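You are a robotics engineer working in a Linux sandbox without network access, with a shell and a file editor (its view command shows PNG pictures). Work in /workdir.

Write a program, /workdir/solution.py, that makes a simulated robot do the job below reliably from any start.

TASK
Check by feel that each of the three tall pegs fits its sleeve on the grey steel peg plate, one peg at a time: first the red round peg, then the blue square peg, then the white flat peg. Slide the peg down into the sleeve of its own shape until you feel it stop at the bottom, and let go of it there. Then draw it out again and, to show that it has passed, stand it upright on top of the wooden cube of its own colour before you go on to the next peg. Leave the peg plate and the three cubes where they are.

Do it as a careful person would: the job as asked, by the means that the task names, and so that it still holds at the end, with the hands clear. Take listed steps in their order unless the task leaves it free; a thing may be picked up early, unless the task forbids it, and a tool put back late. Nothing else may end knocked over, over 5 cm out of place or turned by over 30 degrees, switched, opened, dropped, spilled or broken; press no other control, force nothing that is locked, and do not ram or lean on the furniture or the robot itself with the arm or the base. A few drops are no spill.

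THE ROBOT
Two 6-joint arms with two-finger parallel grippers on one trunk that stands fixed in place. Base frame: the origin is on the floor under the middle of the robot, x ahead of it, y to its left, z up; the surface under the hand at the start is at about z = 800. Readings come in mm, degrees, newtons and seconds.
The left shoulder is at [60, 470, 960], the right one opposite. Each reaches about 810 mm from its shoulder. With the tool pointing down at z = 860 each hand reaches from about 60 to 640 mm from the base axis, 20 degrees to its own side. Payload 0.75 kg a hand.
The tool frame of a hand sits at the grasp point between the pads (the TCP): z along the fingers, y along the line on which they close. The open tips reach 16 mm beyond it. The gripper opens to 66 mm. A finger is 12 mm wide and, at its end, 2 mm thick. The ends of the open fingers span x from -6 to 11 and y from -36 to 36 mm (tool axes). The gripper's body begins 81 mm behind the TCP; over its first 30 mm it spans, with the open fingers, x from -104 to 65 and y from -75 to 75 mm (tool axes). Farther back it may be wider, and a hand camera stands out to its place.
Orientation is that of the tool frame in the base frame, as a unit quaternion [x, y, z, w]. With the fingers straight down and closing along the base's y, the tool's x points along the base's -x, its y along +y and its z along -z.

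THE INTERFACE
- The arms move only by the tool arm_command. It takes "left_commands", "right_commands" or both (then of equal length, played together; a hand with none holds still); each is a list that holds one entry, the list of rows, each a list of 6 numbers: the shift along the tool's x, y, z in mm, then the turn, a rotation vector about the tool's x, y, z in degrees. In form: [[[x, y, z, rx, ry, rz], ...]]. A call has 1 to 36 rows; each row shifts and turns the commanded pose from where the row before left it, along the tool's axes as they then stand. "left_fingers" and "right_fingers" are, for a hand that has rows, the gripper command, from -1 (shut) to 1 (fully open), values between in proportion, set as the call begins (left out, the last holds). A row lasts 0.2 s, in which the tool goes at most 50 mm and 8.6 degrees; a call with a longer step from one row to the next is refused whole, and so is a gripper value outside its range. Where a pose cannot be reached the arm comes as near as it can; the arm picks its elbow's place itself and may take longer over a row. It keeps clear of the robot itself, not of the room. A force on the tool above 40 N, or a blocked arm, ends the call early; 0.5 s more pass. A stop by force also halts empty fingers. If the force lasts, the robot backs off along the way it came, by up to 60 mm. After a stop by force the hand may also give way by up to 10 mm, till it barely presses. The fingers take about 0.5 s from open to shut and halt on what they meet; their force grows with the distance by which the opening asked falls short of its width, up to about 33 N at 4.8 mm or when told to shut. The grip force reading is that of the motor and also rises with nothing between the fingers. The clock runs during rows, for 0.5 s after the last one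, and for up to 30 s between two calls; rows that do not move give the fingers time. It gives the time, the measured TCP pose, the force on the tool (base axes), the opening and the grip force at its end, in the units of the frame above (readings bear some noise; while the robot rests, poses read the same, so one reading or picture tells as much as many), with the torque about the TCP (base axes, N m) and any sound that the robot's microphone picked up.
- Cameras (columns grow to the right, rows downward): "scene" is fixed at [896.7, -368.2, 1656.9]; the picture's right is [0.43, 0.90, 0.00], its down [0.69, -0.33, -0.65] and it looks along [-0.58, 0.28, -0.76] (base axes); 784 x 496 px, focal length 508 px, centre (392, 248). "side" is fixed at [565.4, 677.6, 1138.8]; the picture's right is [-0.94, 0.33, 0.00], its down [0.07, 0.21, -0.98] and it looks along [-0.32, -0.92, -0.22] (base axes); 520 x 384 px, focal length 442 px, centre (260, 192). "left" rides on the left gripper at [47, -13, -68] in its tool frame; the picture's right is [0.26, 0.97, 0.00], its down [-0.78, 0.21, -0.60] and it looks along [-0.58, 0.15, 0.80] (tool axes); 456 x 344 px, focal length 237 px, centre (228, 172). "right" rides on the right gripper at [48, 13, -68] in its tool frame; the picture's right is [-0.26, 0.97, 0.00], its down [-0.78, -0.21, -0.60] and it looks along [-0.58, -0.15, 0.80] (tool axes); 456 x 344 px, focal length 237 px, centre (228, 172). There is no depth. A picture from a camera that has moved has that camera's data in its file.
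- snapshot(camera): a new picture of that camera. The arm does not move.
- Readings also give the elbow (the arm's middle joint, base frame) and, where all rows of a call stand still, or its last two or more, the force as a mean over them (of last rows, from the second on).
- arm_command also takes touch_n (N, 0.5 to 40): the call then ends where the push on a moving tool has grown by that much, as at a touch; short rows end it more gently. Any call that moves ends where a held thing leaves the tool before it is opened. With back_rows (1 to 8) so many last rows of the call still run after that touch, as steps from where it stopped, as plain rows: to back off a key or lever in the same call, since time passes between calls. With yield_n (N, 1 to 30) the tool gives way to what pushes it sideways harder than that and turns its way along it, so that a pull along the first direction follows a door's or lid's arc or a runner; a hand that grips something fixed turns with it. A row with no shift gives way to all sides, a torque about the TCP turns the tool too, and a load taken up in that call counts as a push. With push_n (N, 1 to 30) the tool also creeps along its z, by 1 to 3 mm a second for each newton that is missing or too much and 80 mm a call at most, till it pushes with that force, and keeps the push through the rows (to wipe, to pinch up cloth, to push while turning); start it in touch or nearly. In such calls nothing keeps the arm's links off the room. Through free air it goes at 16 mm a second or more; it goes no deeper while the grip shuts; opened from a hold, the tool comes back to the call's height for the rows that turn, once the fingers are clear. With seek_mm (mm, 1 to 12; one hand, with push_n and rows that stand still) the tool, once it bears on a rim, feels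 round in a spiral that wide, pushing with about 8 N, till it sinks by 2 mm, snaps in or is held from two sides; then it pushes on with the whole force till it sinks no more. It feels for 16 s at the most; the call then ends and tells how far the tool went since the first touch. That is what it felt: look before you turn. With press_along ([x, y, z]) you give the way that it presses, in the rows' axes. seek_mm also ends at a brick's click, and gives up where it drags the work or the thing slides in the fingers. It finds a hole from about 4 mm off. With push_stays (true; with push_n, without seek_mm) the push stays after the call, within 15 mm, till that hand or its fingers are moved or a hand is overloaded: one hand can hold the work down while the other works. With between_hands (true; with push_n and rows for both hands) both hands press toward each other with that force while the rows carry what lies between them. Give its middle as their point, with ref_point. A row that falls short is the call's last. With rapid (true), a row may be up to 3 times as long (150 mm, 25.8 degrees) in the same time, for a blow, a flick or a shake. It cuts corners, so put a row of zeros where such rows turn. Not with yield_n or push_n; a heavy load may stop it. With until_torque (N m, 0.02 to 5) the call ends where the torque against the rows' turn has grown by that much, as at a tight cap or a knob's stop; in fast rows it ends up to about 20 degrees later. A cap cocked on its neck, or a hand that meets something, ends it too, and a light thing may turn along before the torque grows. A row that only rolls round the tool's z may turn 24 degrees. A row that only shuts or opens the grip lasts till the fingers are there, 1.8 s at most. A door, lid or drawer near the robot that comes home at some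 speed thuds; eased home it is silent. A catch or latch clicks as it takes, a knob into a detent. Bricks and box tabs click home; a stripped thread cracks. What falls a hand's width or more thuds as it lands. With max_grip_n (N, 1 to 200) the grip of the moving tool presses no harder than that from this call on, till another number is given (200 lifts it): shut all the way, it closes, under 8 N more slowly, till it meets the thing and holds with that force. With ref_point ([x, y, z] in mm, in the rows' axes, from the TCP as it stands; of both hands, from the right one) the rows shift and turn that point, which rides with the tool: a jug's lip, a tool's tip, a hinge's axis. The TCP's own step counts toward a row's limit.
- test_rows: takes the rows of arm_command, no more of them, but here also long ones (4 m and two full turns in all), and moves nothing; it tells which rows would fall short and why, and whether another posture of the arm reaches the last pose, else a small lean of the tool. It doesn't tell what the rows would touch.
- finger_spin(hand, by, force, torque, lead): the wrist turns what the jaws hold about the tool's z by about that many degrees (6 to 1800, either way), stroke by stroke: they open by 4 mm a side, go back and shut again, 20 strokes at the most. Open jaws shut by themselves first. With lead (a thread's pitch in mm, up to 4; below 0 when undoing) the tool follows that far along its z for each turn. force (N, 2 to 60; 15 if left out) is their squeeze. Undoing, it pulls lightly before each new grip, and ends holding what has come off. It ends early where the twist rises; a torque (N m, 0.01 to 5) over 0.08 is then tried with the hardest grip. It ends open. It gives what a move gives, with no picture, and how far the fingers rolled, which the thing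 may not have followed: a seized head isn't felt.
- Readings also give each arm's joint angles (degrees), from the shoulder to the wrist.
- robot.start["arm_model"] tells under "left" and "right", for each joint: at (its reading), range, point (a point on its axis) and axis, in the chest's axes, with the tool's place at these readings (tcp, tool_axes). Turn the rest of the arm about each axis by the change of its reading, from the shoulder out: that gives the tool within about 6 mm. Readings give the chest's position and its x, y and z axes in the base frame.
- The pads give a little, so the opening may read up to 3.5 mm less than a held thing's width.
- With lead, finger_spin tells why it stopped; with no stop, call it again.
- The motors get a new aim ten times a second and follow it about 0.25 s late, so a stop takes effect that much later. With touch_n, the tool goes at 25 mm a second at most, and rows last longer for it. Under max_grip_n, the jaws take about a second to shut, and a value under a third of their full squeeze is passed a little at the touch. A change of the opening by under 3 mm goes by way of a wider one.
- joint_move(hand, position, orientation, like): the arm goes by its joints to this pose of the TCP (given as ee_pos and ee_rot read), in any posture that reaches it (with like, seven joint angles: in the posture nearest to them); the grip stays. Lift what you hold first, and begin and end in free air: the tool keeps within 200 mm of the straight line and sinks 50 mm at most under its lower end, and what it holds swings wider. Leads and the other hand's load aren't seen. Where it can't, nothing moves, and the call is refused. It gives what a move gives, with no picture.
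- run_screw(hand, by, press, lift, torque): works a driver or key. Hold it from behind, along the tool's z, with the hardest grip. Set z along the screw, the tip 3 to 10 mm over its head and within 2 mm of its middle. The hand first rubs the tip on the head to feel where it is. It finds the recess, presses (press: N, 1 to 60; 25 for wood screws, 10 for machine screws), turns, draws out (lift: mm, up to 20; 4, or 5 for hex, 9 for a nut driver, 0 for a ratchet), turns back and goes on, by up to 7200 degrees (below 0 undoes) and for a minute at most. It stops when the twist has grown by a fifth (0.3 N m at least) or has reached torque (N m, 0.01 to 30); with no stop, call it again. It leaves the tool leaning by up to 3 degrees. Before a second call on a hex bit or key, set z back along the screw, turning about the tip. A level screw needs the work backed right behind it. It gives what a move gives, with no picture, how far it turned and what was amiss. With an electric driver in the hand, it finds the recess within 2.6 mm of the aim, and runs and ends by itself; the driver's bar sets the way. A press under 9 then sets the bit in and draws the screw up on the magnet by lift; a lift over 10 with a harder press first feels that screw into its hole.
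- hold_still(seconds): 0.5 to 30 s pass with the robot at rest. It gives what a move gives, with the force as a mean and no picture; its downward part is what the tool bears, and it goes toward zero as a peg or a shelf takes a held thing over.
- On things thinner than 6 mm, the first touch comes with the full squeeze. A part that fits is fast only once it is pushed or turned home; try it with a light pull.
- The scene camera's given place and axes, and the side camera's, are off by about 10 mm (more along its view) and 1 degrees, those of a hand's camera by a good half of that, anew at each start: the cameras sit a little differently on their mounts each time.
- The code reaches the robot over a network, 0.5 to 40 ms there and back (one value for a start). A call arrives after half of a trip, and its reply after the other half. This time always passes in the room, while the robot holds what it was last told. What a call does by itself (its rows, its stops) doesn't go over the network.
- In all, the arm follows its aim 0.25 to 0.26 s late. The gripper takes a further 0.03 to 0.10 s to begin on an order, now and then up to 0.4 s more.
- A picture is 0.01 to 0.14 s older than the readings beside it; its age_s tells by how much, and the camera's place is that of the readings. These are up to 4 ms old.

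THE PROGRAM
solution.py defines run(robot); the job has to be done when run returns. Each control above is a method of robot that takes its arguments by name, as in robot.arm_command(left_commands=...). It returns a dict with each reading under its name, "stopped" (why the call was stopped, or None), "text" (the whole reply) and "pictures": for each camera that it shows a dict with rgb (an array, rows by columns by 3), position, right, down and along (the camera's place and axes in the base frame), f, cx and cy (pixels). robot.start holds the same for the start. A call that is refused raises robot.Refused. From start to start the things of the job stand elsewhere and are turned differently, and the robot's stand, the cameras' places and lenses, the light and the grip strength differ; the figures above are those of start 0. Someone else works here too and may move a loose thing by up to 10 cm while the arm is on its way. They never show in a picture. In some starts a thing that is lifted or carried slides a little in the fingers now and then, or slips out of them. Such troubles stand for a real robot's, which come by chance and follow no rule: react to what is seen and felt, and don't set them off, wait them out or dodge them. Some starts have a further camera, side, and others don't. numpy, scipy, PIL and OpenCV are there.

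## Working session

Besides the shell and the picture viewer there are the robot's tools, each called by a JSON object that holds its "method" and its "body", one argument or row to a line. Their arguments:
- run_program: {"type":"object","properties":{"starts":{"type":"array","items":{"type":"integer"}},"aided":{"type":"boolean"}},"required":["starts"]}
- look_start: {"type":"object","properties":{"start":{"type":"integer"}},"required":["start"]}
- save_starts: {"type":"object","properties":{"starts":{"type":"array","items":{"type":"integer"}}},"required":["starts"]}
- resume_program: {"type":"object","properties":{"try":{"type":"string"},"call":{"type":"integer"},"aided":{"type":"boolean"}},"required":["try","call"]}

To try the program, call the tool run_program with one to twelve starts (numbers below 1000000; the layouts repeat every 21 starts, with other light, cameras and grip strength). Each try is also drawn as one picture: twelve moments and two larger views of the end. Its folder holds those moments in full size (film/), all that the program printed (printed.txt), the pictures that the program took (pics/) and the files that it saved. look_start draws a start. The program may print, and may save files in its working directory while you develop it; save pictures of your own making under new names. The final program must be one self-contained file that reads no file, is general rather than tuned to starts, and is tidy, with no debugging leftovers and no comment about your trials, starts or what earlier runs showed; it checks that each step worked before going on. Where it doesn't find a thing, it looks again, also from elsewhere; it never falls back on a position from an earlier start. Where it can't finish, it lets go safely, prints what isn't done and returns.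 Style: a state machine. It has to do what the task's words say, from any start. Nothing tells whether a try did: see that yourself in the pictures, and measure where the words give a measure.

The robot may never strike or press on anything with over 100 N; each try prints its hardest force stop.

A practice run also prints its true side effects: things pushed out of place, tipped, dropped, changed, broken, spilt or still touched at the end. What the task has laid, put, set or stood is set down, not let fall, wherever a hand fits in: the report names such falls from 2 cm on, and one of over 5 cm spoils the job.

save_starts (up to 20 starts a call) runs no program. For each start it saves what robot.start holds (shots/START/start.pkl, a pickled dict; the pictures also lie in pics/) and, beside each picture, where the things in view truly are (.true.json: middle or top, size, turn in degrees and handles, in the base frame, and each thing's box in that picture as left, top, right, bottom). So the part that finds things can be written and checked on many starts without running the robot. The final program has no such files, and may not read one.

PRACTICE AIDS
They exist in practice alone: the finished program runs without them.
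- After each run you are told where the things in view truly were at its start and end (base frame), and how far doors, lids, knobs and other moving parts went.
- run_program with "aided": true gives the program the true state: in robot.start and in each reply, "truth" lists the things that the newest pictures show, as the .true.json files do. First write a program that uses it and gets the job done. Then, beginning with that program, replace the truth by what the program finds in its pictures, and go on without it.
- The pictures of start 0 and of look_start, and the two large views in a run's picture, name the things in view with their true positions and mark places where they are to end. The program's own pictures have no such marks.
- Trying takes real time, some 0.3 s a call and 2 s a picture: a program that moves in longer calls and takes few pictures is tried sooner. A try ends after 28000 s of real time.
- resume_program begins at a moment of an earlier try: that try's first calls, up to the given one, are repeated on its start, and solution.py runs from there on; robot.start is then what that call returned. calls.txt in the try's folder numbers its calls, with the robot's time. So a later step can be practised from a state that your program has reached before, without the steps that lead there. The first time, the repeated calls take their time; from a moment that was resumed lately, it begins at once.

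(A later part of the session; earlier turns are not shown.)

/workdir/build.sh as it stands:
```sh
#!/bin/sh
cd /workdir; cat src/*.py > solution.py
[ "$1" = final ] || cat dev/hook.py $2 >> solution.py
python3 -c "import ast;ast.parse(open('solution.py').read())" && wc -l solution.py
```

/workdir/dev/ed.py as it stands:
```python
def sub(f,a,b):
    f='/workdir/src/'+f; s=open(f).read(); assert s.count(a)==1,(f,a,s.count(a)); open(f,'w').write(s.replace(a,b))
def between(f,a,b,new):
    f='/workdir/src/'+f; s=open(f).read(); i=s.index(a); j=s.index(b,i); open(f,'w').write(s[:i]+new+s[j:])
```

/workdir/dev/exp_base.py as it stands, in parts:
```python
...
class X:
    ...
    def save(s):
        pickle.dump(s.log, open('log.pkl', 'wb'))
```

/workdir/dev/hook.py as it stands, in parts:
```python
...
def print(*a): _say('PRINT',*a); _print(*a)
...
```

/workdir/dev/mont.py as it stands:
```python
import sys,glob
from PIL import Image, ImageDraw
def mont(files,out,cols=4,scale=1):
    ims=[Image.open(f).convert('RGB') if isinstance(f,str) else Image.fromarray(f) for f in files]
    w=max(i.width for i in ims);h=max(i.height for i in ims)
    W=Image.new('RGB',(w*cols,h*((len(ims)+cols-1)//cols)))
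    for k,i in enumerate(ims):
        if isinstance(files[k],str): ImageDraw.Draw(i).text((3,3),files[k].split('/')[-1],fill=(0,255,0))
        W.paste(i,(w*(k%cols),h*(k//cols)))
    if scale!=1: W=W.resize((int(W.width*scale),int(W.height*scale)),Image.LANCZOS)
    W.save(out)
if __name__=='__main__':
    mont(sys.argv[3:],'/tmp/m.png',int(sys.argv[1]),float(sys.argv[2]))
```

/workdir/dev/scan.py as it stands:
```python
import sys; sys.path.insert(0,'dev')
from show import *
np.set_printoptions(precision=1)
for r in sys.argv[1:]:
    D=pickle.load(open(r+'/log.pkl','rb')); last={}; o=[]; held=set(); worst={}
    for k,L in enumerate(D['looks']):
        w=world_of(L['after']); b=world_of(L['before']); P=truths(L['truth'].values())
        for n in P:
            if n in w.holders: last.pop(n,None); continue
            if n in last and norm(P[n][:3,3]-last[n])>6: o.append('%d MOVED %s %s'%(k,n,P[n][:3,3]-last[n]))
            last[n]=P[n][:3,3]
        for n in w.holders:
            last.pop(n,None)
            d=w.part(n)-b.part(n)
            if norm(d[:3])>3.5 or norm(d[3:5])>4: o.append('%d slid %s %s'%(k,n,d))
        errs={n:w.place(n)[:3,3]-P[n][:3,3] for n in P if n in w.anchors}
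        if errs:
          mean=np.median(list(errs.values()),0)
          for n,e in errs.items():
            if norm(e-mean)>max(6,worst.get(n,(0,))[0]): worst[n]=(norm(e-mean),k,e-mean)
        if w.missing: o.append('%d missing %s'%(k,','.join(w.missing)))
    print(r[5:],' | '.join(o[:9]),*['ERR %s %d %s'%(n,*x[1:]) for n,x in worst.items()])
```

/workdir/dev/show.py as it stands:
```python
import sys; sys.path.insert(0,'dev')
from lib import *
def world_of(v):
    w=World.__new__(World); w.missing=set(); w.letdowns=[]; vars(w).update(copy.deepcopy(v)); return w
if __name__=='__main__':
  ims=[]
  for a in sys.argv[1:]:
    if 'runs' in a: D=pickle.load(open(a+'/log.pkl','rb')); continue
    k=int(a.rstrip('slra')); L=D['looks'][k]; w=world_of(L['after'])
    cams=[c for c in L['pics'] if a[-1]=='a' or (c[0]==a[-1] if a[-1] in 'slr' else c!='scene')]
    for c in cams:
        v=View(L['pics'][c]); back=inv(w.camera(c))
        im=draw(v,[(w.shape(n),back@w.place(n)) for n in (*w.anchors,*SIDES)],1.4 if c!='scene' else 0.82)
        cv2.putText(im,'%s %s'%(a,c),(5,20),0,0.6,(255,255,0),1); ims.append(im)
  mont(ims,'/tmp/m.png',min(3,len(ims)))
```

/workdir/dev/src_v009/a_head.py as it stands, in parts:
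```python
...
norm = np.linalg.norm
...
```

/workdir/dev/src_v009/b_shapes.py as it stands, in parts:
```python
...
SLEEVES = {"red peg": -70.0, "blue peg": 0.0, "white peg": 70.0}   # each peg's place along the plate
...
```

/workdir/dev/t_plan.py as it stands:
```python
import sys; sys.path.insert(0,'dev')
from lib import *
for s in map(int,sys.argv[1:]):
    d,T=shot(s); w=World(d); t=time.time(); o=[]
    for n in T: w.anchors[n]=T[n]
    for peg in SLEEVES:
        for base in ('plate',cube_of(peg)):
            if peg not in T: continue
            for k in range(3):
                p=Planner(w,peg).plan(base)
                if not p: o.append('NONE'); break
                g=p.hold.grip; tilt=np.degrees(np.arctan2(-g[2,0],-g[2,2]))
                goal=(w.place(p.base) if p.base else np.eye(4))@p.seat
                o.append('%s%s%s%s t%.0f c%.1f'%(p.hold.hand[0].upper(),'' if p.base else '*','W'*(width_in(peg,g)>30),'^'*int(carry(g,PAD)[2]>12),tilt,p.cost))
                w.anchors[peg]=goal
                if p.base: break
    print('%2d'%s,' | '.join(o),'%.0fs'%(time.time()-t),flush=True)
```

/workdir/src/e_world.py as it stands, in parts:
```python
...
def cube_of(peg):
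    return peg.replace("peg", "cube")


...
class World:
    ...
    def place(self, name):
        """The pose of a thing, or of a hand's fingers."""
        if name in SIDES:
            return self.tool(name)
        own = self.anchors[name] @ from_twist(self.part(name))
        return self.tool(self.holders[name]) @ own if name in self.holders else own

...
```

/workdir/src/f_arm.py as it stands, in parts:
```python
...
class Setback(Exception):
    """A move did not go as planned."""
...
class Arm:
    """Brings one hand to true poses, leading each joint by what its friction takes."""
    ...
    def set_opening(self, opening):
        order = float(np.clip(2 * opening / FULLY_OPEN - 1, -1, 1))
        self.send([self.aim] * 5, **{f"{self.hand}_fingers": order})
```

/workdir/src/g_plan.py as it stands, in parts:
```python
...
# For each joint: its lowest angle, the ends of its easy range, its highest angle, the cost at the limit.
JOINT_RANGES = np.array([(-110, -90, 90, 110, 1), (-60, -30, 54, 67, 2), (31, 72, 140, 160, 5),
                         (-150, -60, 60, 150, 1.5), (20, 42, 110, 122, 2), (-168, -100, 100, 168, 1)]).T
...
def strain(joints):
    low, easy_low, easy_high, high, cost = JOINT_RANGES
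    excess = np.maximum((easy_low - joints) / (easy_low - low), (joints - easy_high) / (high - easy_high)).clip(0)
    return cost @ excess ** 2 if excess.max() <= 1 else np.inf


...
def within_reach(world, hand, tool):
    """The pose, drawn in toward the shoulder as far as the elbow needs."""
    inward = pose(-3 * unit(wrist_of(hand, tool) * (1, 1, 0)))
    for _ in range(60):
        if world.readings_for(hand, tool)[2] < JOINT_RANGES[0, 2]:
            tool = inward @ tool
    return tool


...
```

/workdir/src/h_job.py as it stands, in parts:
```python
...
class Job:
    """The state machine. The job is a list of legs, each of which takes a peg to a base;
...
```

```bash
cd /workdir && export OMP_NUM_THREADS=1; for s in 30 32; do grep -B12 -A8 "!! call" runs/010_start$s/trace.txt | cut -c1-190; echo; done; python3 dev/scan.py runs/010* | cut -c1-200
```

```text
== LIFT call 266 cpu 116 [('white peg', 'white cube')]
     267 r to [304.4  60.9 892.5] err [-1.  -0.4 -5.4] [ 0.05  0.5   0.08  0.01 -0.03 -0.07] F [-0.4, 1.3, -9.5] w 14.2
   look#47 1s  white cube [3.8 0.1 0.1] ['0.27/0.30'] | white peg [-1.  -2.3 -1.9] ['0.76/0.80']
== PLAN call 269 cpu 118 [('white peg', 'white cube')]
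   plan right tilt 52 w 15 base white cube cost 5.0 seat [592.9  44.9 882.7]
== CARRY call 269 cpu 123 [('white peg', 'white cube')]
     270 r to [ 522.3 -107.8  991. ] err [-0.6 -0.2 -1.1] [-0.23  0.08  0.07  1.45  0.44 -1.08] F [17.1, 10.5, -3.1] w 14.2
   look#48 1s  red cube [-4.3  1.3 -0. ] ['0.33/0.42'] | red peg [-4.7  0.8 -0.2] ['0.41/0.45'] | white cube [2.5 0.2 0. ] ['0.40/0.55'] | white peg [ 1.6 -2.6  1. ] ['0.60/0.65']
     273 r to [592.2  45.6 944.3] err [ 0.9 -1.5 -2.5] [-0.33  0.07  0.3   1.19 -0.09 -0.62] F [-28.0, -25.6, -3.5] w 14.2
== ALIGN call 273 cpu 124 [('white peg', 'white cube')]
     274 r to [592.6  45.4 916.5] err [-0.3  0.6 -3.3] [ 0.03  0.59 -0.73 -0.04  0.57  0.16] F [6.9, 5.6, 5.0] w 14.2
   look#49 1s  red cube [-3.8  1.5 -0. ] ['0.34/0.42'] | red peg [-4.2  1.  -0.2] ['0.40/0.45'] | white cube [2.4 0.1 0. ] ['0.21/0.32'] | white peg [ 0.1 -1.1  1.3] ['0.59/0.61']
     !! call 277 stopped in row 5 (right hand): the force on the tool passed its limit at 40 N (the readings are from after the stop); the commanded pose is now the measured one ['stopped in
     277 r to [591.3  44.3 905.5] err [-1.4  0.9 -6.7] [ 0.03  0.57 -0.03  0.71 -0.   -0.16] F [-3.9, -2.4, -0.3] w 14.2
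PRINT align: stopped in row 5 (right hand): the force on the tool passed its limit at 40 N (the readings are from after the stop); the commanded pose is now the measured one
== RECOVER call 277 cpu 125 [('white peg', 'white cube')]
== PLAN call 277 cpu 125 [('white peg', 'white cube')]
   plan right tilt 53 w 15 base white cube cost 4.8 seat [591.9  45.1 882.7]
== CARRY call 277 cpu 125 [('white peg', 'white cube')]
     278 r to [ 495.4 -138.3  990.3] err [-2.5  2.5  5. ] [ 0.4  -0.64  0.37  1.13 -0.53 -0.71] F [15.5, 10.3, -2.4] w 14.2
   look#50 1s  red cube [-3.8  1.5  0. ] ['0.34/0.42'] | red peg [-4.2  1.1 -0.2] ['0.42/0.45'] | white cube [2.1 0.2 0.1] ['0.47/0.61'] | white peg [ 0.6 -2.6 -0.2] ['0.61/0.64']

     229 r to [ 555.7 -253.   850.4] err [0.5 1.2 0.7] [ 0.01  0.03 -0.14  0.4  -0.05 -0.39] F [-5.3, -1.8, 3.6] w 43.0
== GRASP call 229 cpu 113 [('white peg', 'plate')]
== LIFT call 230 cpu 113 [('white peg', 'plate')]
     231 r to [ 555.9 -251.8  893. ] err [-1.6 -1.  -3.1] [-0.15  0.14  0.28  0.5   0.08 -0.25] F [0.1, 0.6, -10.9] w 14.1
   look#40 1s  plate [-1.2  0.2 -0.2] ['0.35/0.38'] | white peg [-1.8 -2.4 -0.6] ['0.58/0.68', '0.58/0.68', '0.58/0.68']
== PLAN call 233 cpu 114 [('white peg', 'plate')]
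   plan right tilt 22 w 15 base plate cost 3.3 seat [461.   -0.9 851. ]
== CARRY call 233 cpu 114 [('white peg', 'plate')]
     234 r to [262.4 -50.4 992.6] err [ 0.7  0.2 -0. ] [ 0.26 -0.03  0.24 -0.89 -0.28  0.36] F [6.5, 19.4, 0.9] w 14.1
   look#41 2s  plate [-1.  -0.  -0.3] ['0.59/0.65'] | white peg [-2.  -0.5  0.1] ['0.71/0.85', '0.70/0.85', '0.70/0.85']
     237 r to [463.2  -0.8 940.4] err [-0.1  0.3 -1.6] [ 0.19  0.36 -0.32 -0.53  0.19  0.44] F [-19.3, -25.5, -5.3] w 14.1
== ALIGN call 237 cpu 116 [('white peg', 'plate')]
     !! call 238 stopped in row 7 (right hand): the force on the tool passed its limit at 40 N (the readings are from after the stop); the commanded pose is now the measured one ['stopped in
     238 r to [462.8  -0.7 912.2] err [ 0.4 -0.8  1.5] [ 0.02  0.89 -2.05 -0.17  1.86 -0.15] F [-17.1, -24.1, -4.9] w 14.1
PRINT align: stopped in row 7 (right hand): the force on the tool passed its limit at 40 N (the readings are from after the stop); the commanded pose is now the measured one
== RECOVER call 238 cpu 116 [('white peg', 'plate')]
== PLAN call 238 cpu 116 [('white peg', 'plate')]
   plan right tilt 22 w 15 base plate cost 3.3 seat [461.5  -0.8 851. ]
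== CARRY call 238 cpu 116 [('white peg', 'plate')]
     239 r to [263.1 -52.2 992.7] err [ 0.4 -1.1  2.1] [ 0.2  -0.43  0.4  -0.74 -0.17  0.55] F [6.6, 20.5, 1.7] w 14.1
   look#42 2s  plate [-0.9  0.  -0.2] ['0.59/0.66'] | white peg [-2.2 -0.7  0. ] ['0.68/0.84', '0.68/0.84', '0.68/0.84']

010_start21 14 MOVED blue cube [-58. -50.   0.]
010_start22 
010_start23 
010_start24 
010_start25 32 slid white peg [ 0.   0.6 -5.3 -0.4 -0.  -0.1]
010_start26 17 slid blue peg [ -0.1  -1.  -21.2 -20.4  -0.1  -0.2] ERR white peg 52 [6.4 0.  0. ]
010_start27 33 slid white peg [ -0.1   0.  -10.1   0.1   0.4  -0.2]
010_start28 21 slid blue peg [-0.1  0.  -4.8  0.2  0.5 -0.1] | 31 missing white peg
010_start29 
010_start30 
010_start31 
010_start32 
```

```bash
cd /workdir && export OMP_NUM_THREADS=1; cat > dev/force.py <<'EOF'
import sys; sys.path.insert(0,'dev')
from lib import *
R=[]
for r in sys.argv[1:]:
    D=pickle.load(open(r+'/log.pkl','rb'))
    for m in D['moves']:
        rep=D['log'][m['call']][2]; F=rep[m['hand']+'_force']
        R.append((m['q'][2],norm(F),int(r.split('start')[1]),m['call'],*(m['q']-m['q0'])[1:3],*(m['aim']-m['q'])[1:3],bool(rep['stopped'])))
R=np.array(R); np.save('/tmp/force.npy',R)
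for lo in range(25,100,5):
    k=R[(R[:,0]>=lo)&(R[:,0]<lo+5)]
    if len(k): print(lo,len(k),np.percentile(k[:,1],[50,90,99,100]),sorted(set(k[:,2].astype(int).tolist()))[:12])
print(R[np.argsort(-R[:,1])[:12]]); print(R[R[:,-1]>0])
EOF
python3 dev/force.py runs/009* runs/010*
```

```text
30 5 [31.24 35.83 37.87 38.1 ] [9, 30, 32]
35 8 [20.08 34.51 37.03 37.31] [9, 14, 17, 30, 32]
40 37 [17.52 35.84 39.01 39.07] [9, 12, 14, 17, 30, 32]
45 69 [13.53 28.51 30.64 31.67] [10, 11, 12, 14, 17, 18, 19, 22, 23, 28, 31, 32]
50 131 [10.1  25.75 31.06 31.1 ] [5, 9, 10, 11, 12, 15, 18, 19, 21, 22, 23, 24]
55 200 [ 8.71 22.94 27.79 29.44] [5, 6, 9, 10, 11, 12, 13, 14, 15, 18, 19, 21]
60 342 [ 9.59 22.15 26.08 28.91] [5, 6, 9, 10, 11, 12, 13, 14, 15, 17, 18, 19]
65 343 [ 9.32 21.82 26.31 28.74] [5, 6, 9, 10, 11, 12, 13, 14, 15, 17, 18, 19]
70 370 [ 9.55 21.46 25.12 27.31] [5, 6, 9, 10, 11, 12, 13, 14, 15, 17, 18, 19]
75 290 [ 8.88 19.64 23.65 25.95] [5, 6, 10, 11, 12, 13, 14, 15, 17, 18, 19, 21]
80 231 [ 7.75 17.45 21.32 22.45] [5, 9, 10, 11, 12, 13, 15, 18, 19, 21, 22, 23]
85 122 [ 8.87 16.79 19.74 20.7 ] [5, 6, 11, 12, 13, 17, 18, 19, 21, 22, 23, 24]
90 219 [ 6.88 15.76 19.83 20.36] [5, 6, 10, 11, 12, 13, 14, 17, 18, 19, 21, 23]
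95 256 [13.11 16.12 18.18 19.81] [5, 6, 9, 10, 11, 12, 13, 14, 15, 17, 18, 19]
[[ 41.58  39.07  32.   246.    -1.05   3.43  -2.13   0.37   0.  ]
 [ 43.46  38.92  32.   250.    -0.08   0.95  -2.07   0.27   0.  ]
 [ 34.03  38.1   30.   273.    38.06 -58.36   0.55  -0.71   0.  ]
 [ 39.65  37.31   9.   226.    -0.49   3.33  -2.9    1.06   0.  ]
 [ 43.88  36.32  32.   251.     0.01   0.43  -1.9    0.13   0.  ]
 [ 42.51  35.84  32.   249.    -0.05   0.93  -2.16   0.86   0.  ]
 [ 40.88  35.83   9.   232.    -0.27   0.7   -2.69   0.57   0.  ]
 [ 44.97  34.11  17.   185.    -0.32   2.41  -2.52   1.     0.  ]
 [ 38.15  33.31  32.   243.     0.49   6.31  -1.69   0.76   0.  ]
 [ 41.82  32.58   9.   234.    -0.37   0.9   -2.1    0.78   0.  ]
 [ 31.08  32.42  32.   237.    36.05 -52.07   0.23  -0.02   0.  ]
 [ 40.92  32.35   9.   233.    -0.01   0.04  -2.57   1.13   0.  ]]
[[ 40.97   4.59  30.   277.    -0.47   4.02   0.     0.     1.  ]
 [ 36.28  29.95  32.   238.    -0.24   5.21   0.     0.     1.  ]]
```

```bash
cd /workdir && export OMP_NUM_THREADS=1; cat > /tmp/e2.py <<'EOF'
from ed import *
between('g_plan.py','JOINT_RANGES =','PALM =','''JOINT_RANGES = np.array([(-110, -90, 90, 110, 1.5), (-60, -30, 52, 67, 3), (31, 74, 140, 160, 12),
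                         (-150, -50, 50, 150, 2), (20, 44, 108, 122, 3), (-168, -90, 90, 168, 1.5)]).T
STRETCHED = 45.0   # below this elbow angle the joints' friction reads nearly as a force that stops the arm
''')
sub('g_plan.py','cost @ excess ** 2','cost @ excess ** 3')
sub('g_plan.py','[2] < JOINT_RANGES[0, 2]:','[2] < STRETCHED:')
EOF
PYTHONPATH=dev python3 /tmp/e2.py; sed -i "s/o.append('%s%s%s%s t%.0f c%.1f'%(\(.*\),tilt,p.cost))/o.append('%s%s%s%s t%.0f c%.1f e%.0f'%(\1,tilt,p.cost,min(joints_for(p.hold.hand,goal@g)[2],joints_for(p.hold.hand,w.place(peg)@p.hold.twin@g)[2])))/" dev/t_plan.py
(python3 dev/t_plan.py 0 1 2 3 5 7 9 > /tmp/a.txt & python3 dev/t_plan.py 10 11 12 13 15 17 19 > /tmp/b.txt; wait); cat /tmp/a.txt /tmp/b.txt; awk '/blue peg., .plate/{f=1} /blue peg went/{f=0} f' runs/010_start32/trace.txt | grep -v "^==" | cut -c1-150 | tail -62
```

```text
 0 R t7 c0.0 e74 | L t53 c3.1 e56 | R t7 c0.0 e96 | R t45 c3.2 e51 | R t7 c0.0 e81 | R t38 c1.4 e59 6s
 1 L t7 c0.0 e82 | L t7 c0.0 e82 | R t15 c0.3 e71 | L t45 c1.7 e62 | R t30 c2.1 e60 | R t38 c1.1 e65 6s
 2 L t7 c0.1 e69 | L t7 c0.1 e69 | R t7 c0.0 e79 | R t45 c3.0 e53 | R t15 c0.4 e67 | R t38 c1.1 e64 7s
 3 L t7 c0.0 e106 | L t7 c0.0 e99 | L t15 c0.3 e74 | L t38 c1.3 e60 | R*W t60 c12.1 e72 | L t7 c0.0 e72 | L t38 c1.1 e67 12s
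 5 L t7 c0.0 e95 | L t30 c0.8 e63 | R t23 c1.0 e65 | L t7 c0.0 e87 | RW t30 c4.2 e57 | RW t38 c2.5 e65 7s
 7 L t15 c0.3 e71 | L t45 c3.0 e53 | R t7 c0.1 e70 | R t45 c2.3 e59 | R t23 c1.0 e64 | R t23 c0.5 e64 6s
 9 L t7 c0.0 e116 | L t7 c0.0 e113 | L t7 c0.0 e101 | L t15 c0.1 e71 | LW t23 c3.0 e58 | L^ t38 c6.5 e53 12s
10 L t7 c0.0 e105 | L t15 c0.1 e79 | R t30 c2.4 e57 | L t15 c0.1 e73 | R* t23 c3.4 e71 | L t7 c0.1 e71 | L t30 c0.5 e72 12s
11 L t7 c0.0 e71 | L t30 c0.8 e63 | R t15 c0.6 e63 | L t53 c3.4 e54 | R t30 c3.9 e53 | R t38 c1.3 e60 6s
12 L t7 c0.0 e84 | L t45 c3.2 e52 | L t23 c0.8 e70 | L t7 c0.0 e73 | RW t38 c5.2 e55 | RW t53 c3.9 e59 13s
13 L t23 c0.9 e66 | L t38 c1.3 e61 | R t7 c0.0 e94 | R t45 c2.0 e59 | RW t7 c1.5 e82 | R t7 c0.0 e81 6s
15 L t7 c0.0 e107 | L t7 c0.0 e89 | L t30 c2.3 e57 | L t15 c0.1 e72 | R* t7 c3.1 e71 | L t7 c0.0 e77 | RW t53 c3.9 e62 11s
17 L t7 c0.0 e106 | L t15 c0.1 e78 | L t23 c0.8 e69 | L t15 c0.1 e72 | R* t7 c3.1 e72 | L t7 c0.0 e76 | L t23 c0.3 e70 12s
19 L t7 c0.0 e89 | L t30 c0.7 e64 | L t23 c0.8 e69 | L t53 c2.9 e55 | R* t7 c3.6 e73 | L t15 c0.6 e63 | L t45 c1.9 e61 11s
     112 r to [389.3   1.5 887.1] err [2.3 1.4 3.5] [-0.01 -0.12 -0.39 -0.26 -0.18  0.27] F [12.2, 13.2, 11.3] w 23.9
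     113 r to [388.8   1.  885.1] err [2.7 2.1 5.5] [-0.04 -0.15 -0.68 -0.14  0.01  0.15] F [2.1, 2.8, 9.2] w 23.9
     114 r to [388.8   0.3 883.1] err [2.4 2.9 7.6] [ 0.   -0.41 -0.55 -0.03 -0.23  0.04] F [3.2, 1.7, 10.0] w 23.9
PRINT The blue peg stopped 26 mm above its seat.
     116 r to [389.6   1.8 917.8] err [ 0.2 -0.5 -6.7] [-0.03  0.67 -0.   -0.07 -0.07 -0.25] F [-0.4, -0.2, -9.8] w 23.9
   plan right tilt 15 w 25 base plate cost 0.4 seat [390.3  -0.9 850.6]
     117 r to [390.3   1.5 937.8] err [ 0.1 -0.3 -6.8] [ 0.02  0.84 -0.34 -0.16  0.32  0.01] F [13.8, 16.8, -1.1] w 23.9
   look#21 1s  plate [-1.4  0.7 -0.4] ['0.49/0.53'] | blue peg [-0.1 -0.2  0.6] ['0.58/0.69', '0.58/0.69', '0.58/0.69']
     120 r to [390.4   1.2 909.7] err [0.8 0.9 3.9] [ 0.   -0.05 -0.63 -0.06  0.44  0.05] F [13.0, 15.3, 1.8] w 23.9
   look#22 1s  plate [-1.4  0.3 -0.4] ['0.48/0.54'] | blue peg [-0.   0.3  0.7] ['0.62/0.69']
     123 r to [390.6   1.4 898.8] err [0.8 0.2 1.4] [-0.07 -0.28  0.33  0.1  -0.51 -0.07] F [2.3, 3.6, 6.7] w 23.9
   look#23 1s  plate [-1.4  0.5 -0.4] ['0.45/0.56'] | blue peg [-0.  -0.   0.5] ['0.60/0.69', '0.59/0.69', '0.59/0.69']
     126 r to [390.4   1.2 896.2] err [-0.4 -0.3  0.5] [-0.04 -0.19  0.28  0.19 -0.17 -0.15] F [3.4, 4.1, 6.1] w 23.9
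     127 r to [390.6   1.3 894.2] err [-1.  -1.  -1.3] [-0.03  0.03  0.14  0.11  0.22 -0.17] F [-6.9, -8.7, 0.0] w 23.9
     128 r to [390.9   1.6 892.2] err [-0.   0.  -1.3] [ 0.06  0.19 -0.15 -0.2   0.11  0.01] F [-14.7, -19.0, -2.1] w 23.9
     129 r to [390.7   1.6 890.2] err [0.7 1.4 1.1] [-0.02  0.21 -0.58  0.13  0.25  0.03] F [1.9, 2.5, 2.6] w 23.9
     130 r to [390.4   1.  888.2] err [0.9 1.4 2.6] [-0.   -0.18 -0.07  0.1  -0.33  0.06] F [14.4, 18.8, 6.7] w 23.9
     131 r to [390.1   0.5 886.2] err [1.1 1.9 4.7] [ 0.01 -0.26 -0.32  0.08 -0.12 -0.05] F [10.4, 12.6, 6.3] w 23.9
     132 r to [389.8  -0.  884.2] err [1.4 2.3 6.6] [-0.01 -0.38 -0.45  0.15 -0.03  0.24] F [-2.6, -3.7, 7.7] w 23.9
PRINT The blue peg stopped 26 mm above its seat.
     134 r to [390.3  -0.5 917.7] err [-0.5  0.4 -4.6] [-0.06  0.52 -0.07  0.39 -0.02 -0.23] F [0.2, 0.0, -9.8] w 23.9
   plan right tilt 15 w 25 base plate cost 0.4 seat [390.7  -1.1 850.6]
     135 r to [390.7   1.5 937.8] err [-1.3 -1.3 -4.3] [ 0.05  0.54 -0.3  -0.13  0.82  0.12] F [5.3, 5.8, -3.2] w 23.9
   look#24 2s  plate [-1.4  0.4 -0.4] ['0.50/0.54'] | blue peg [0.2 0.  0.3] ['0.54/0.69', '0.54/0.69', '0.54/0.69']
     138 r to [390.7   1.4 909.6] err [0.5 0.3 2.6] [ 0.02 -0.18 -0.15 -0.12  0.07  0.16] F [11.2, 13.6, 1.3] w 23.9
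   look#25 1s  plate [-1.2  0.3 -0.4] ['0.48/0.55'] | blue peg [-0.   0.1  0.7] ['0.63/0.69']
     141 r to [390.8   1.3 898.6] err [ 0.1  0.2 -0.9] [-0.05  0.14 -0.07  0.16  0.01  0.11] F [-3.2, -5.0, 3.1] w 23.9
   look#26 1s  plate [-1.5  0.5 -0.4] ['0.45/0.56'] | blue peg [ 0.3 -0.1  1. ] ['0.58/0.69', '0.58/0.69', '0.58/0.69']
     144 r to [390.1   1.4 895.6] err [0.2 0.3 0.9] [ 0.07  0.15 -0.49 -0.26  0.46  0.08] F [-2.0, -3.0, 2.8] w 23.9
     145 r to [390.    1.4 893.6] err [-0.5  0.6 -1.3] [ 0.03  0.    0.28  0.17 -0.41 -0.24] F [8.0, 10.9, 3.8] w 23.9
     146 r to [390.2   1.2 891.6] err [-0.4  0.2 -0.3] [ 0.09 -0.02  0.08 -0.13 -0.1   0.12] F [0.6, 1.6, 0.9] w 23.9
     147 r to [390.3   1.2 889.6] err [-0.9 -0.3  1.2] [ 0.09 -0.18  0.07 -0.13  0.18  0.15] F [-10.3, -12.5, 0.5] w 23.9
     148 r to [390.5   1.4 887.6] err [0.5 1.  3.2] [ 0.09 -0.36  0.11 -0.2  -0.38  0.22] F [0.0, 0.3, 6.3] w 23.9
     149 r to [390.1   1.  885.6] err [0.9 1.5 5.2] [ 0.04 -0.36 -0.28 -0.09 -0.02  0.18] F [-5.7, -7.0, 3.8] w 23.9
     150 r to [389.7   0.5 883.6] err [1.6 2.  7. ] [-0.05 -0.38 -0.54  0.14  0.14  0.2 ] F [8.5, 10.2, 13.1] w 23.9
PRINT The blue peg stopped 26 mm above its seat.
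     152 r to [390.8   1.5 917.7] err [ 0.4 -0.4 -2.9] [-0.02  0.3  -0.02 -0.11 -0.03 -0.28] F [-0.8, -0.2, -9.4] w 23.9
   plan right tilt 14 w 25 base plate cost 0.4 seat [390.8  -1.2 850.6]
     153 r to [390.9   1.4 937.7] err [ 1.4 -0.2 -4.3] [-0.05  0.4   0.07 -0.19 -0.33 -0.03] F [5.6, 7.4, -1.7] w 23.9
   look#27 1s  plate [-1.2  0.6 -0.4] ['0.49/0.53'] | blue peg [ 0.3 -0.5  0.8] ['0.62/0.69']
     156 r to [390.9   1.4 909.7] err [0.8 1.7 5.7] [ 0.04 -0.41 -0.25  0.02 -0.15  0.08] F [2.6, 2.6, 6.1] w 23.9
   look#28 1s  plate [-1.1  0.6 -0.4] ['0.47/0.53'] | blue peg [ 0.2 -0.4  0.6] ['0.61/0.68']
     159 r to [391.    1.4 898.7] err [-0.3  0.4  0.8] [ 0.01 -0.37  0.59  0.19 -0.68  0.02] F [2.8, 2.6, 4.6] w 23.9
   look#29 2s  plate [-1.2  0.2 -0.4] ['0.46/0.56'] | blue peg [0.2 0.  0. ] ['0.57/0.68', '0.57/0.68', '0.57/0.68']
     162 r to [390.6   2.1 897.6] err [-0.3 -1.2 -0.6] [-0.11 -0.07  0.24  0.19  0.05 -0.27] F [-16.0, -19.9, -2.9] w 23.9
     163 r to [390.7   2.5 895.6] err [-0.   0.2  0.9] [ 0.01  0.05 -0.27 -0.01  0.3  -0.05] F [-9.9, -13.2, 0.1] w 23.9
     164 r to [390.7   2.3 893.6] err [1.1 1.6 2.2] [ 0.03  0.14 -0.63 -0.07  0.2   0.08] F [3.7, 3.5, 6.3] w 23.9
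     165 r to [390.2   1.7 891.6] err [ 0.5  0.3 -0.6] [ 0.03  0.13 -0.11 -0.14 -0.07  0.11] F [8.4, 7.8, 4.0] w 23.9
     166 r to [390.2   1.7 889.6] err [0.5 0.1 1.1] [ 0.05 -0.   -0.23 -0.29  0.17  0.21] F [7.3, 8.5, 2.9] w 23.9
     167 r to [390.1   1.9 887.6] err [1.1 0.4 1.7] [-0.02  0.01 -0.33 -0.15  0.14  0.01] F [1.7, 2.3, 4.3] w 23.9
     168 r to [389.8   1.8 885.6] err [ 1.  -0.7  1.1] [-0.14 -0.11 -0.    0.04  0.05 -0.21] F [-7.4, -9.0, -0.3] w 23.9
     169 r to [389.7   2.1 883.6] err [ 0.8 -0.9  0.9] [-0.04 -0.15  0.09 -0.25  0.    0.05] F [2.6, -0.2, 5.8] w 23.9
     170 r to [389.7   2.4 879.6] err [ 1.  -0.4  1.1] [-0.02 -0.13  0.03 -0.26 -0.08  0.06] F [4.1, 2.9, 4.1] w 23.9
     171 r to [389.6   2.4 875.6] err [ 1.3 -0.2  1.1] [-0.    0.02 -0.28 -0.39  0.19  0.14] F [3.9, 1.6, 6.1] w 23.9
     172 r to [389.4   2.4 871.6] err [ 1.4 -0.3  2.6] [-0.02 -0.09 -0.38 -0.39  0.37  0.23] F [3.5, 3.3, 6.6] w 23.9
     173 r to [389.2   2.5 867.6] err [ 1.7 -0.6  1.3] [-0.03 -0.01 -0.27 -0.51  0.2   0.31] F [3.9, 1.9, 6.4] w 23.9
     174 r to [389.1   2.6 865.6] err [ 1.7 -0.5  1.6] [-0.01 -0.02 -0.32 -0.52  0.25  0.32] F [3.9, 1.7, 6.0] w 23.9
     175 r to [389.1   2.7 863.6] err [ 2.  -0.3  2.9] [-0.07 -0.11 -0.38 -0.4   0.28  0.22] F [9.9, 9.4, 12.4] w 23.9
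     176 r to [389.1   2.6 861.6] err [ 2.  -0.3  4.9] [-0.07 -0.26 -0.51 -0.42  0.55  0.27] F [1.0, -1.9, 10.9] w 23.9
     177 r to [389.1   2.6 859.6] err [ 2.4 -0.2  6.7] [-0.09 -0.46 -0.44 -0.42  0.47  0.17] F [9.9, 8.3, 15.4] w 23.9
     180 r to [387.  -11.5 923.2] err [-1.4  0.3 -2.4] [ 0.14  0.4  -0.33 -0.07  0.51  0.02] F [-1.4, -0.6, -8.9] w 52.9
   look#30 1s  blue peg [ 0.2  0.7 -0.7] ['0.47/0.53']
```

```bash
cd /workdir && cat > dev/drop.py <<'EOF'
# ---- DEV ONLY: let go of each peg once somewhere on its way, to exercise the recovery
_follow3=Arm.follow; _DROP={}
_init=Job.__init__
def _init2(self,robot):
    _init(self,robot); _DROP['job']=self
    rng=_DROP['rng']=np.random.default_rng(int(abs(np.float64(robot.start['pictures']['scene']['rgb']).sum()))%99991)
    _DROP['legs']={(p,('plate',cube_of(p))[rng.integers(2)]):rng.choice([1,2,2,2,2,3,3,4]) for p in SLEEVES}
Job.__init__=_init2
def _follow4(self,path,*a,**k):
    job=_DROP['job']; leg=job.legs[0] if job.legs else None
    if self.hand in self.world.holders.values() and leg in _DROP['legs']:
        _DROP['legs'][leg]-=1
        if _DROP['legs'][leg]<=0:
            del _DROP['legs'][leg]
            n=max(1,int(len(path)*_DROP['rng'].uniform(0.25,1.0)))
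            _follow3(self,path[:n],*a,**k)
            print('DROP',leg,self.world.place(leg[0])[:3,3].round())
            self.set_opening(self.opening+8); self.set_opening(0)
            raise Setback('injected')
    return _follow3(self,path,*a,**k)
Arm.follow=_follow4
EOF
./build.sh dev dev/drop.py
```

```text
1609 solution.py
```

{"method": "run_program", "body": {
  "starts": [33,34,35,36,37,38],
  "aided": true
}}

```text
start 33: the program ran to its end; ended at 682 s after 372 calls; force stops 1, the hardest at 40 N; side effects: flat peg was dropped, not set down; picture: runs/011_start33/film.png
truly, at the start (base frame, mm): red round peg middle [342.0, 231.0, 837.0], turned -130.0 degrees; round sleeve top [313.0, 50.0, 813.0], turned 0.0 degrees; red wooden block middle [672.0, 120.0, 822.0], turned 90.0 degrees; blue square peg middle [265.0, -91.0, 837.0], turned -78.0 degrees; square sleeve top [383.0, 50.0, 813.0], turned 0.0 degrees; blue wooden block middle [433.0, 143.0, 822.0], turned 36.0 degrees; white flat peg middle [479.0, -76.0, 837.0], turned -13.0 degrees; flat sleeve top [453.0, 50.0, 813.0], turned 0.0 degrees; white wooden block middle [611.0, -56.0, 822.0], turned 70.0 degrees; peg plate middle [383.0, 50.0, 819.0], turned 0.0 degrees
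truly, at the end (base frame, mm): red round peg middle [672.0, 121.0, 882.0], turned 160.0 degrees; round sleeve top [313.0, 50.0, 813.0], turned 0.0 degrees; red wooden block middle [672.0, 120.0, 822.0], turned 90.0 degrees; blue square peg middle [434.0, 142.0, 882.0], turned -144.0 degrees; square sleeve top [383.0, 50.0, 813.0], turned 0.0 degrees; blue wooden block middle [433.0, 143.0, 822.0], turned 36.0 degrees; white flat peg middle [222.0, -80.0, 820.0], turned 180.0 degrees; flat sleeve top [453.0, 50.0, 813.0], turned 0.0 degrees; white wooden block middle [611.0, -56.0, 822.0], turned 70.0 degrees; peg plate middle [383.0, 50.0, 819.0], turned 0.0 degrees
truly, parts that move: upper clamp knob turns from 0 (shut) to 180 (open) degrees: 0 at the start, 0 to 0 on the way, 0 at the end
The red peg went down to the bottom of its sleeve.
DROP ('red peg', 'red cube') [681. 116. 928.]
carry: injected
The red peg stands on the red cube.
The blue peg went down to the bottom of its sleeve.
DROP ('blue peg', 'blue cube') [386.  52. 931.]
carry: injected
grasp: the blue peg is not in the fingers
grasp: the blue peg is not in the fingers
The blue peg stands on the blue cube.
DROP ('white peg', 'plate') [ 499. -115.  967.]
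carry: injected
There is no way to take the white peg to the plate.
abandon: out of reach
Not done: the white peg was not tried in its sleeve.
Not done: the white peg is not on the white cube.

start 34: the program ran to its end; ended at 141 s after 65 calls; force stops 0; side effects: none; picture: runs/011_start34/film.png
truly, at the start (base frame, mm): red round peg middle [392.0, 65.0, 837.0], turned 114.0 degrees; round sleeve top [260.0, -102.0, 813.0], turned 0.0 degrees; red wooden block middle [596.0, 80.0, 822.0], turned -79.0 degrees; blue square peg middle [293.0, -392.0, 837.0], turned 1.0 degrees; square sleeve top [330.0, -102.0, 813.0], turned 0.0 degrees; blue wooden block middle [605.0, -57.0, 822.0], turned -144.0 degrees; white flat peg middle [421.0, -243.0, 837.0], turned 78.0 degrees; flat sleeve top [400.0, -102.0, 813.0], turned 0.0 degrees; white wooden block middle [364.0, -225.0, 822.0], turned 28.0 degrees; peg plate middle [330.0, -102.0, 819.0], turned 0.0 degrees; upper clamp knob middle [289.0, -695.0, 1109.0], turned to 0.0 degrees (shut 0.0, open 180.0)
truly, at the end (base frame, mm): red round peg middle [257.0, -90.0, 867.0], turned 23.0 degrees; round sleeve top [260.0, -102.0, 813.0], turned 0.0 degrees; red wooden block middle [596.0, 80.0, 822.0], turned -79.0 degrees; blue square peg middle [293.0, -392.0, 837.0], turned 1.0 degrees; square sleeve top [330.0, -102.0, 813.0], turned 0.0 degrees; blue wooden block middle [605.0, -57.0, 822.0], turned -144.0 degrees; white flat peg middle [421.0, -243.0, 837.0], turned 78.0 degrees; flat sleeve top [400.0, -102.0, 813.0], turned 0.0 degrees; white wooden block middle [364.0, -225.0, 822.0], turned 28.0 degrees; peg plate middle [330.0, -102.0, 819.0], turned 0.0 degrees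; upper clamp knob middle [289.0, -695.0, 1109.0], turned to 0.0 degrees (shut 0.0, open 180.0)
truly, parts that move: upper clamp knob turns from 0 (shut) to 180 (open) degrees: 0 at the start, 0 to 0 on the way, 0 at the end
DROP ('red peg', 'plate') [ 256. -105.  912.]
align: injected
The red peg is nowhere to be seen.
Not done: the red peg was not tried in its sleeve.
Not done: the red peg is not on the red cube.
Not done: the blue peg was not tried in its sleeve.
Not done: the blue peg is not on the blue cube.
Not done: the white peg was not tried in its sleeve.
Not done: the white peg is not on the white cube.

start 35: the program ran to its end; ended at 312 s after 191 calls; force stops 0; side effects: square peg was dropped, not set down; picture: runs/011_start35/film.png
truly, at the start (base frame, mm): red round peg middle [323.0, 224.0, 837.0], turned -53.0 degrees; round sleeve top [260.0, 153.0, 813.0], turned 0.0 degrees; red wooden block middle [581.0, 351.0, 822.0], turned -49.0 degrees; blue square peg middle [222.0, -46.0, 837.0], turned -146.0 degrees; square sleeve top [330.0, 153.0, 813.0], turned 0.0 degrees; blue wooden block middle [561.0, 65.0, 822.0], turned 42.0 degrees; white flat peg middle [419.0, -137.0, 837.0], turned 27.0 degrees; flat sleeve top [400.0, 153.0, 813.0], turned 0.0 degrees; white wooden block middle [385.0, 53.0, 822.0], turned 55.0 degrees; peg plate middle [330.0, 153.0, 819.0], turned 0.0 degrees; yellow cylinder middle [770.0, 603.0, 896.0], turned -90.0 degrees
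truly, at the end (base frame, mm): red round peg middle [578.0, 351.0, 882.0], turned -82.0 degrees; round sleeve top [260.0, 153.0, 813.0], turned 0.0 degrees; red wooden block middle [581.0, 351.0, 822.0], turned -49.0 degrees; blue square peg middle [360.0, 114.0, 822.0], turned 87.0 degrees; square sleeve top [330.0, 153.0, 813.0], turned 0.0 degrees; blue wooden block middle [561.0, 65.0, 822.0], turned 42.0 degrees; white flat peg middle [419.0, -137.0, 837.0], turned 27.0 degrees; flat sleeve top [400.0, 153.0, 813.0], turned 0.0 degrees; white wooden block middle [384.0, 52.0, 822.0], turned 56.0 degrees; peg plate middle [330.0, 153.0, 819.0], turned 0.0 degrees; upper clamp knob middle [289.0, -695.0, 1109.0], turned to 0.0 degrees (shut 0.0, open 180.0)
truly, parts that move: upper clamp knob turns from 0 (shut) to 180 (open) degrees: 0 at the start, 0 to 0 on the way, 0 at the end
The red peg went down to the bottom of its sleeve.
DROP ('red peg', 'red cube') [254. 156. 861.]
lift: injected
The red peg stands on the red cube.
The blue peg stopped 9 mm above its seat.
The blue peg went down to the bottom of its sleeve.
DROP ('blue peg', 'blue cube') [412.  81. 956.]
carry: injected
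There is no way to take the blue peg to the blue cube.
Not done: the blue peg is not on the blue cube.
Not done: the white peg was not tried in its sleeve.
Not done: the white peg is not on the white cube.

start 36: the program ran to its end; ended at 609 s after 371 calls; force stops 0; side effects: none; picture: runs/011_start36/film.png
truly, at the start (base frame, mm): red round peg middle [369.0, 272.0, 837.0], turned -96.0 degrees; round sleeve top [260.0, 116.0, 813.0], turned 0.0 degrees; red wooden block middle [467.0, 261.0, 822.0], turned 169.0 degrees; blue square peg middle [244.0, -139.0, 837.0], turned 165.0 degrees; square sleeve top [330.0, 116.0, 813.0], turned 0.0 degrees; blue wooden block middle [519.0, 154.0, 822.0], turned -100.0 degrees; white flat peg middle [441.0, -139.0, 837.0], turned 143.0 degrees; flat sleeve top [400.0, 116.0, 813.0], turned 0.0 degrees; white wooden block middle [583.0, -39.0, 822.0], turned 40.0 degrees; peg plate middle [330.0, 116.0, 819.0], turned 0.0 degrees
truly, at the end (base frame, mm): red round peg middle [468.0, 261.0, 882.0], turned 65.0 degrees; round sleeve top [260.0, 117.0, 813.0], turned 0.0 degrees; red wooden block middle [467.0, 261.0, 822.0], turned 169.0 degrees; blue square peg middle [519.0, 155.0, 882.0], turned -37.0 degrees; square sleeve top [330.0, 117.0, 813.0], turned 0.0 degrees; blue wooden block middle [519.0, 154.0, 822.0], turned -100.0 degrees; white flat peg middle [584.0, -39.0, 882.0], turned -79.0 degrees; flat sleeve top [400.0, 117.0, 813.0], turned 0.0 degrees; white wooden block middle [583.0, -39.0, 822.0], turned 40.0 degrees; peg plate middle [330.0, 117.0, 819.0], turned 0.0 degrees
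The red peg went down to the bottom of its sleeve.
DROP ('red peg', 'red cube') [394. 187. 932.]
carry: injected
The red peg stands on the red cube.
The blue peg went down to the bottom of its sleeve.
DROP ('blue peg', 'blue cube') [524. 152. 897.]
align: injected
The blue peg stands on the blue cube.
DROP ('white peg', 'plate') [ 441. -143.  867.]
lift: injected
The white peg stopped -6 mm above its seat.
The white peg stopped -6 mm above its seat.
The white peg went down to the bottom of its sleeve.
The white peg stands on the white cube.

start 37: the program ran to its end; ended at 128 s after 67 calls; force stops 0; side effects: none; picture: runs/011_start37/film.png
truly, at the start (base frame, mm): red round peg middle [340.0, 205.0, 837.0], turned 87.0 degrees; round sleeve top [260.0, 2.0, 813.0], turned 0.0 degrees; red wooden block middle [401.0, 157.0, 822.0], turned 33.0 degrees; blue square peg middle [314.0, -119.0, 837.0], turned 40.0 degrees; square sleeve top [330.0, 2.0, 813.0], turned 0.0 degrees; blue wooden block middle [381.0, 85.0, 822.0], turned -3.0 degrees; white flat peg middle [424.0, -112.0, 837.0], turned -139.0 degrees; flat sleeve top [400.0, 2.0, 813.0], turned 0.0 degrees; white wooden block middle [537.0, -138.0, 822.0], turned 29.0 degrees; peg plate middle [330.0, 2.0, 819.0], turned 0.0 degrees
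truly, at the end (base frame, mm): red round peg middle [207.0, -91.0, 810.0], turned 41.0 degrees; round sleeve top [260.0, 2.0, 813.0], turned 0.0 degrees; red wooden block middle [401.0, 157.0, 822.0], turned 33.0 degrees; blue square peg middle [314.0, -119.0, 837.0], turned 40.0 degrees; square sleeve top [330.0, 2.0, 813.0], turned 0.0 degrees; blue wooden block middle [381.0, 85.0, 822.0], turned -3.0 degrees; white flat peg middle [424.0, -112.0, 837.0], turned -139.0 degrees; flat sleeve top [400.0, 2.0, 813.0], turned 0.0 degrees; white wooden block middle [537.0, -138.0, 822.0], turned 29.0 degrees; upper clamp knob middle [289.0, -695.0, 1109.0], turned to 0.0 degrees (shut 0.0, open 180.0); peg plate middle [330.0, 2.0, 819.0], turned 0.0 degrees
truly, parts that move: upper clamp knob turns from 0 (shut) to 180 (open) degrees: 0 at the start, 0 to 0 on the way, 0 at the end
The red peg went down to the bottom of its sleeve.
DROP ('red peg', 'red cube') [260.   4. 881.]
lift: injected
There is no way to take the red peg to the red cube.
Not done: the red peg is not on the red cube.
Not done: the blue peg was not tried in its sleeve.
Not done: the blue peg is not on the blue cube.
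Not done: the white peg was not tried in its sleeve.
Not done: the white peg is not on the white cube.

start 38: the program ran to its end; ended at 516 s after 337 calls; force stops 0; side effects: none; picture: runs/011_start38/film.png
truly, at the start (base frame, mm): red round peg middle [294.0, 236.0, 837.0], turned 155.0 degrees; round sleeve top [260.0, 112.0, 813.0], turned 0.0 degrees; red wooden block middle [580.0, 329.0, 822.0], turned 76.0 degrees; blue square peg middle [229.0, -107.0, 837.0], turned 11.0 degrees; square sleeve top [330.0, 112.0, 813.0], turned 0.0 degrees; blue wooden block middle [532.0, 176.0, 822.0], turned -160.0 degrees; white flat peg middle [352.0, -181.0, 837.0], turned 176.0 degrees; flat sleeve top [400.0, 112.0, 813.0], turned 0.0 degrees; white wooden block middle [399.0, -13.0, 822.0], turned -59.0 degrees; peg plate middle [330.0, 112.0, 819.0], turned 0.0 degrees
truly, at the end (base frame, mm): red round peg middle [582.0, 329.0, 882.0], turned 110.0 degrees; round sleeve top [260.0, 112.0, 813.0], turned 0.0 degrees; red wooden block middle [580.0, 329.0, 822.0], turned 76.0 degrees; blue square peg middle [532.0, 176.0, 882.0], turned 51.0 degrees; square sleeve top [330.0, 112.0, 813.0], turned 0.0 degrees; blue wooden block middle [532.0, 176.0, 822.0], turned -160.0 degrees; white flat peg middle [397.0, -12.0, 882.0], turned -58.0 degrees; flat sleeve top [400.0, 112.0, 813.0], turned 0.0 degrees; white wooden block middle [399.0, -13.0, 822.0], turned -59.0 degrees; peg plate middle [330.0, 112.0, 819.0], turned 0.0 degrees; upper clamp knob middle [289.0, -695.0, 1109.0], turned to 0.0 degrees (shut 0.0, open 180.0)
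truly, parts that move: upper clamp knob turns from 0 (shut) to 180 (open) degrees: 0 at the start, 0 to 0 on the way, 0 at the end
The red peg stopped 26 mm above its seat.
The red peg went down to the bottom of its sleeve.
DROP ('red peg', 'red cube') [577. 328. 907.]
align: injected
The red peg stands on the red cube.
DROP ('blue peg', 'plate') [327. 112. 924.]
carry: injected
The blue peg went down to the bottom of its sleeve.
The blue peg stands on the blue cube.
DROP ('white peg', 'plate') [300.  11. 875.]
align: injected
The white peg went down to the bottom of its sleeve.
The white peg stands on the white cube.
```

```bash
cd /workdir && export OMP_NUM_THREADS=1; cat dev/zoom.py; for s in 33 34 35 37; do grep "look#" runs/011_start$s/trace.txt | tail -2 | cut -c1-200; done; ls runs/011_start34/film | tr '\n' ' '
```

```text
import sys; sys.path.insert(0,'dev')
from show import *
D=pickle.load(open(sys.argv[1]+'/log.pkl','rb')); ims=[]
for a in sys.argv[2:]:
    k,*n=a.split(':'); L=D['looks'][int(k.rstrip('slr'))]; w=world_of(L['after']); n=n[0].replace('_',' ') if n else L['wanted'][-1]
    c=[c for c in L['pics'] if (c[0]==k[-1] if k[-1] in 'slr' else c!='scene')][0]
    v=View(L['pics'][c]); M=inv(w.camera(c))@w.place(n)
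    u=v.pixels(carry(M,SHAPES[n].solids[0].corners)); mid=(u.max(0)+u.min(0))/2; s=460/(np.ptp(u,axis=0).max()*1.15+10)
    A=np.array([[s,0,230-s*mid[0]],[0,s,230-s*mid[1]]]); im=cv2.warpAffine(v.rgb,A,(460,460),flags=cv2.INTER_CUBIC).clip(0,255)
    im=np.uint8(255*(im/255)**(0.65 if 'white' not in n else 1))
    o=Outline(v,SHAPES[n],M,w.in_the_way(c,n))
    if len(o):
      off,cl=v.edge_offsets(o,2)
      for p,a_,b in zip(o.pixels,off,cl): cv2.circle(im,tuple(np.int32(np.rint(A@[*p,1]))),1,(0,255,0) if b>.5 and abs(a_)<1 else (255,255,0) if b>.5 else (255,0,255),-1)
    cv2.putText(im,a,(5,20),0,0.6,(255,255,0),1); ims.append(im)
mont(ims,'/tmp/m.png',4)
   look#73 1s  white peg [-2.2  1.3 -0.4] ['0.70/0.78']
   look#74 1s  plate [-1.8  1.3 -0.3] ['0.04/0.07', '0.05/0.07', '0.04/0.07'] | white peg [-2.7  0.7 -0.1] ['0.65/0.70']
   look#15 2s MISSED ['red peg'] missing {'red peg'} 
   look#16 2s MISSED ['red peg'] missing {'red peg'} 
   look#33 2s MISSED ['blue peg'] missing {'blue peg'} 
   look#34 4s  blue peg [-0.  -0.7 -1.2] ['0.16/0.49', '0.22/0.58', '-0.01/0.66']
   look#9 2s  red peg [ 0.2  1.1 -0.4] ['0.51/0.56']
   look#10 4s  red peg [-1.4  1.8 -0.2] ['-0.17/0.46', '-0.17/0.46', '-0.12/0.34']
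00_0s.png 01_39s.png 02_48s.png 03_58s.png 04_64s.png 05_77s.png 06_85s.png 07_95s.png 08_103s.png 09_115s.png 10_125s.png 11_141s.png 
```

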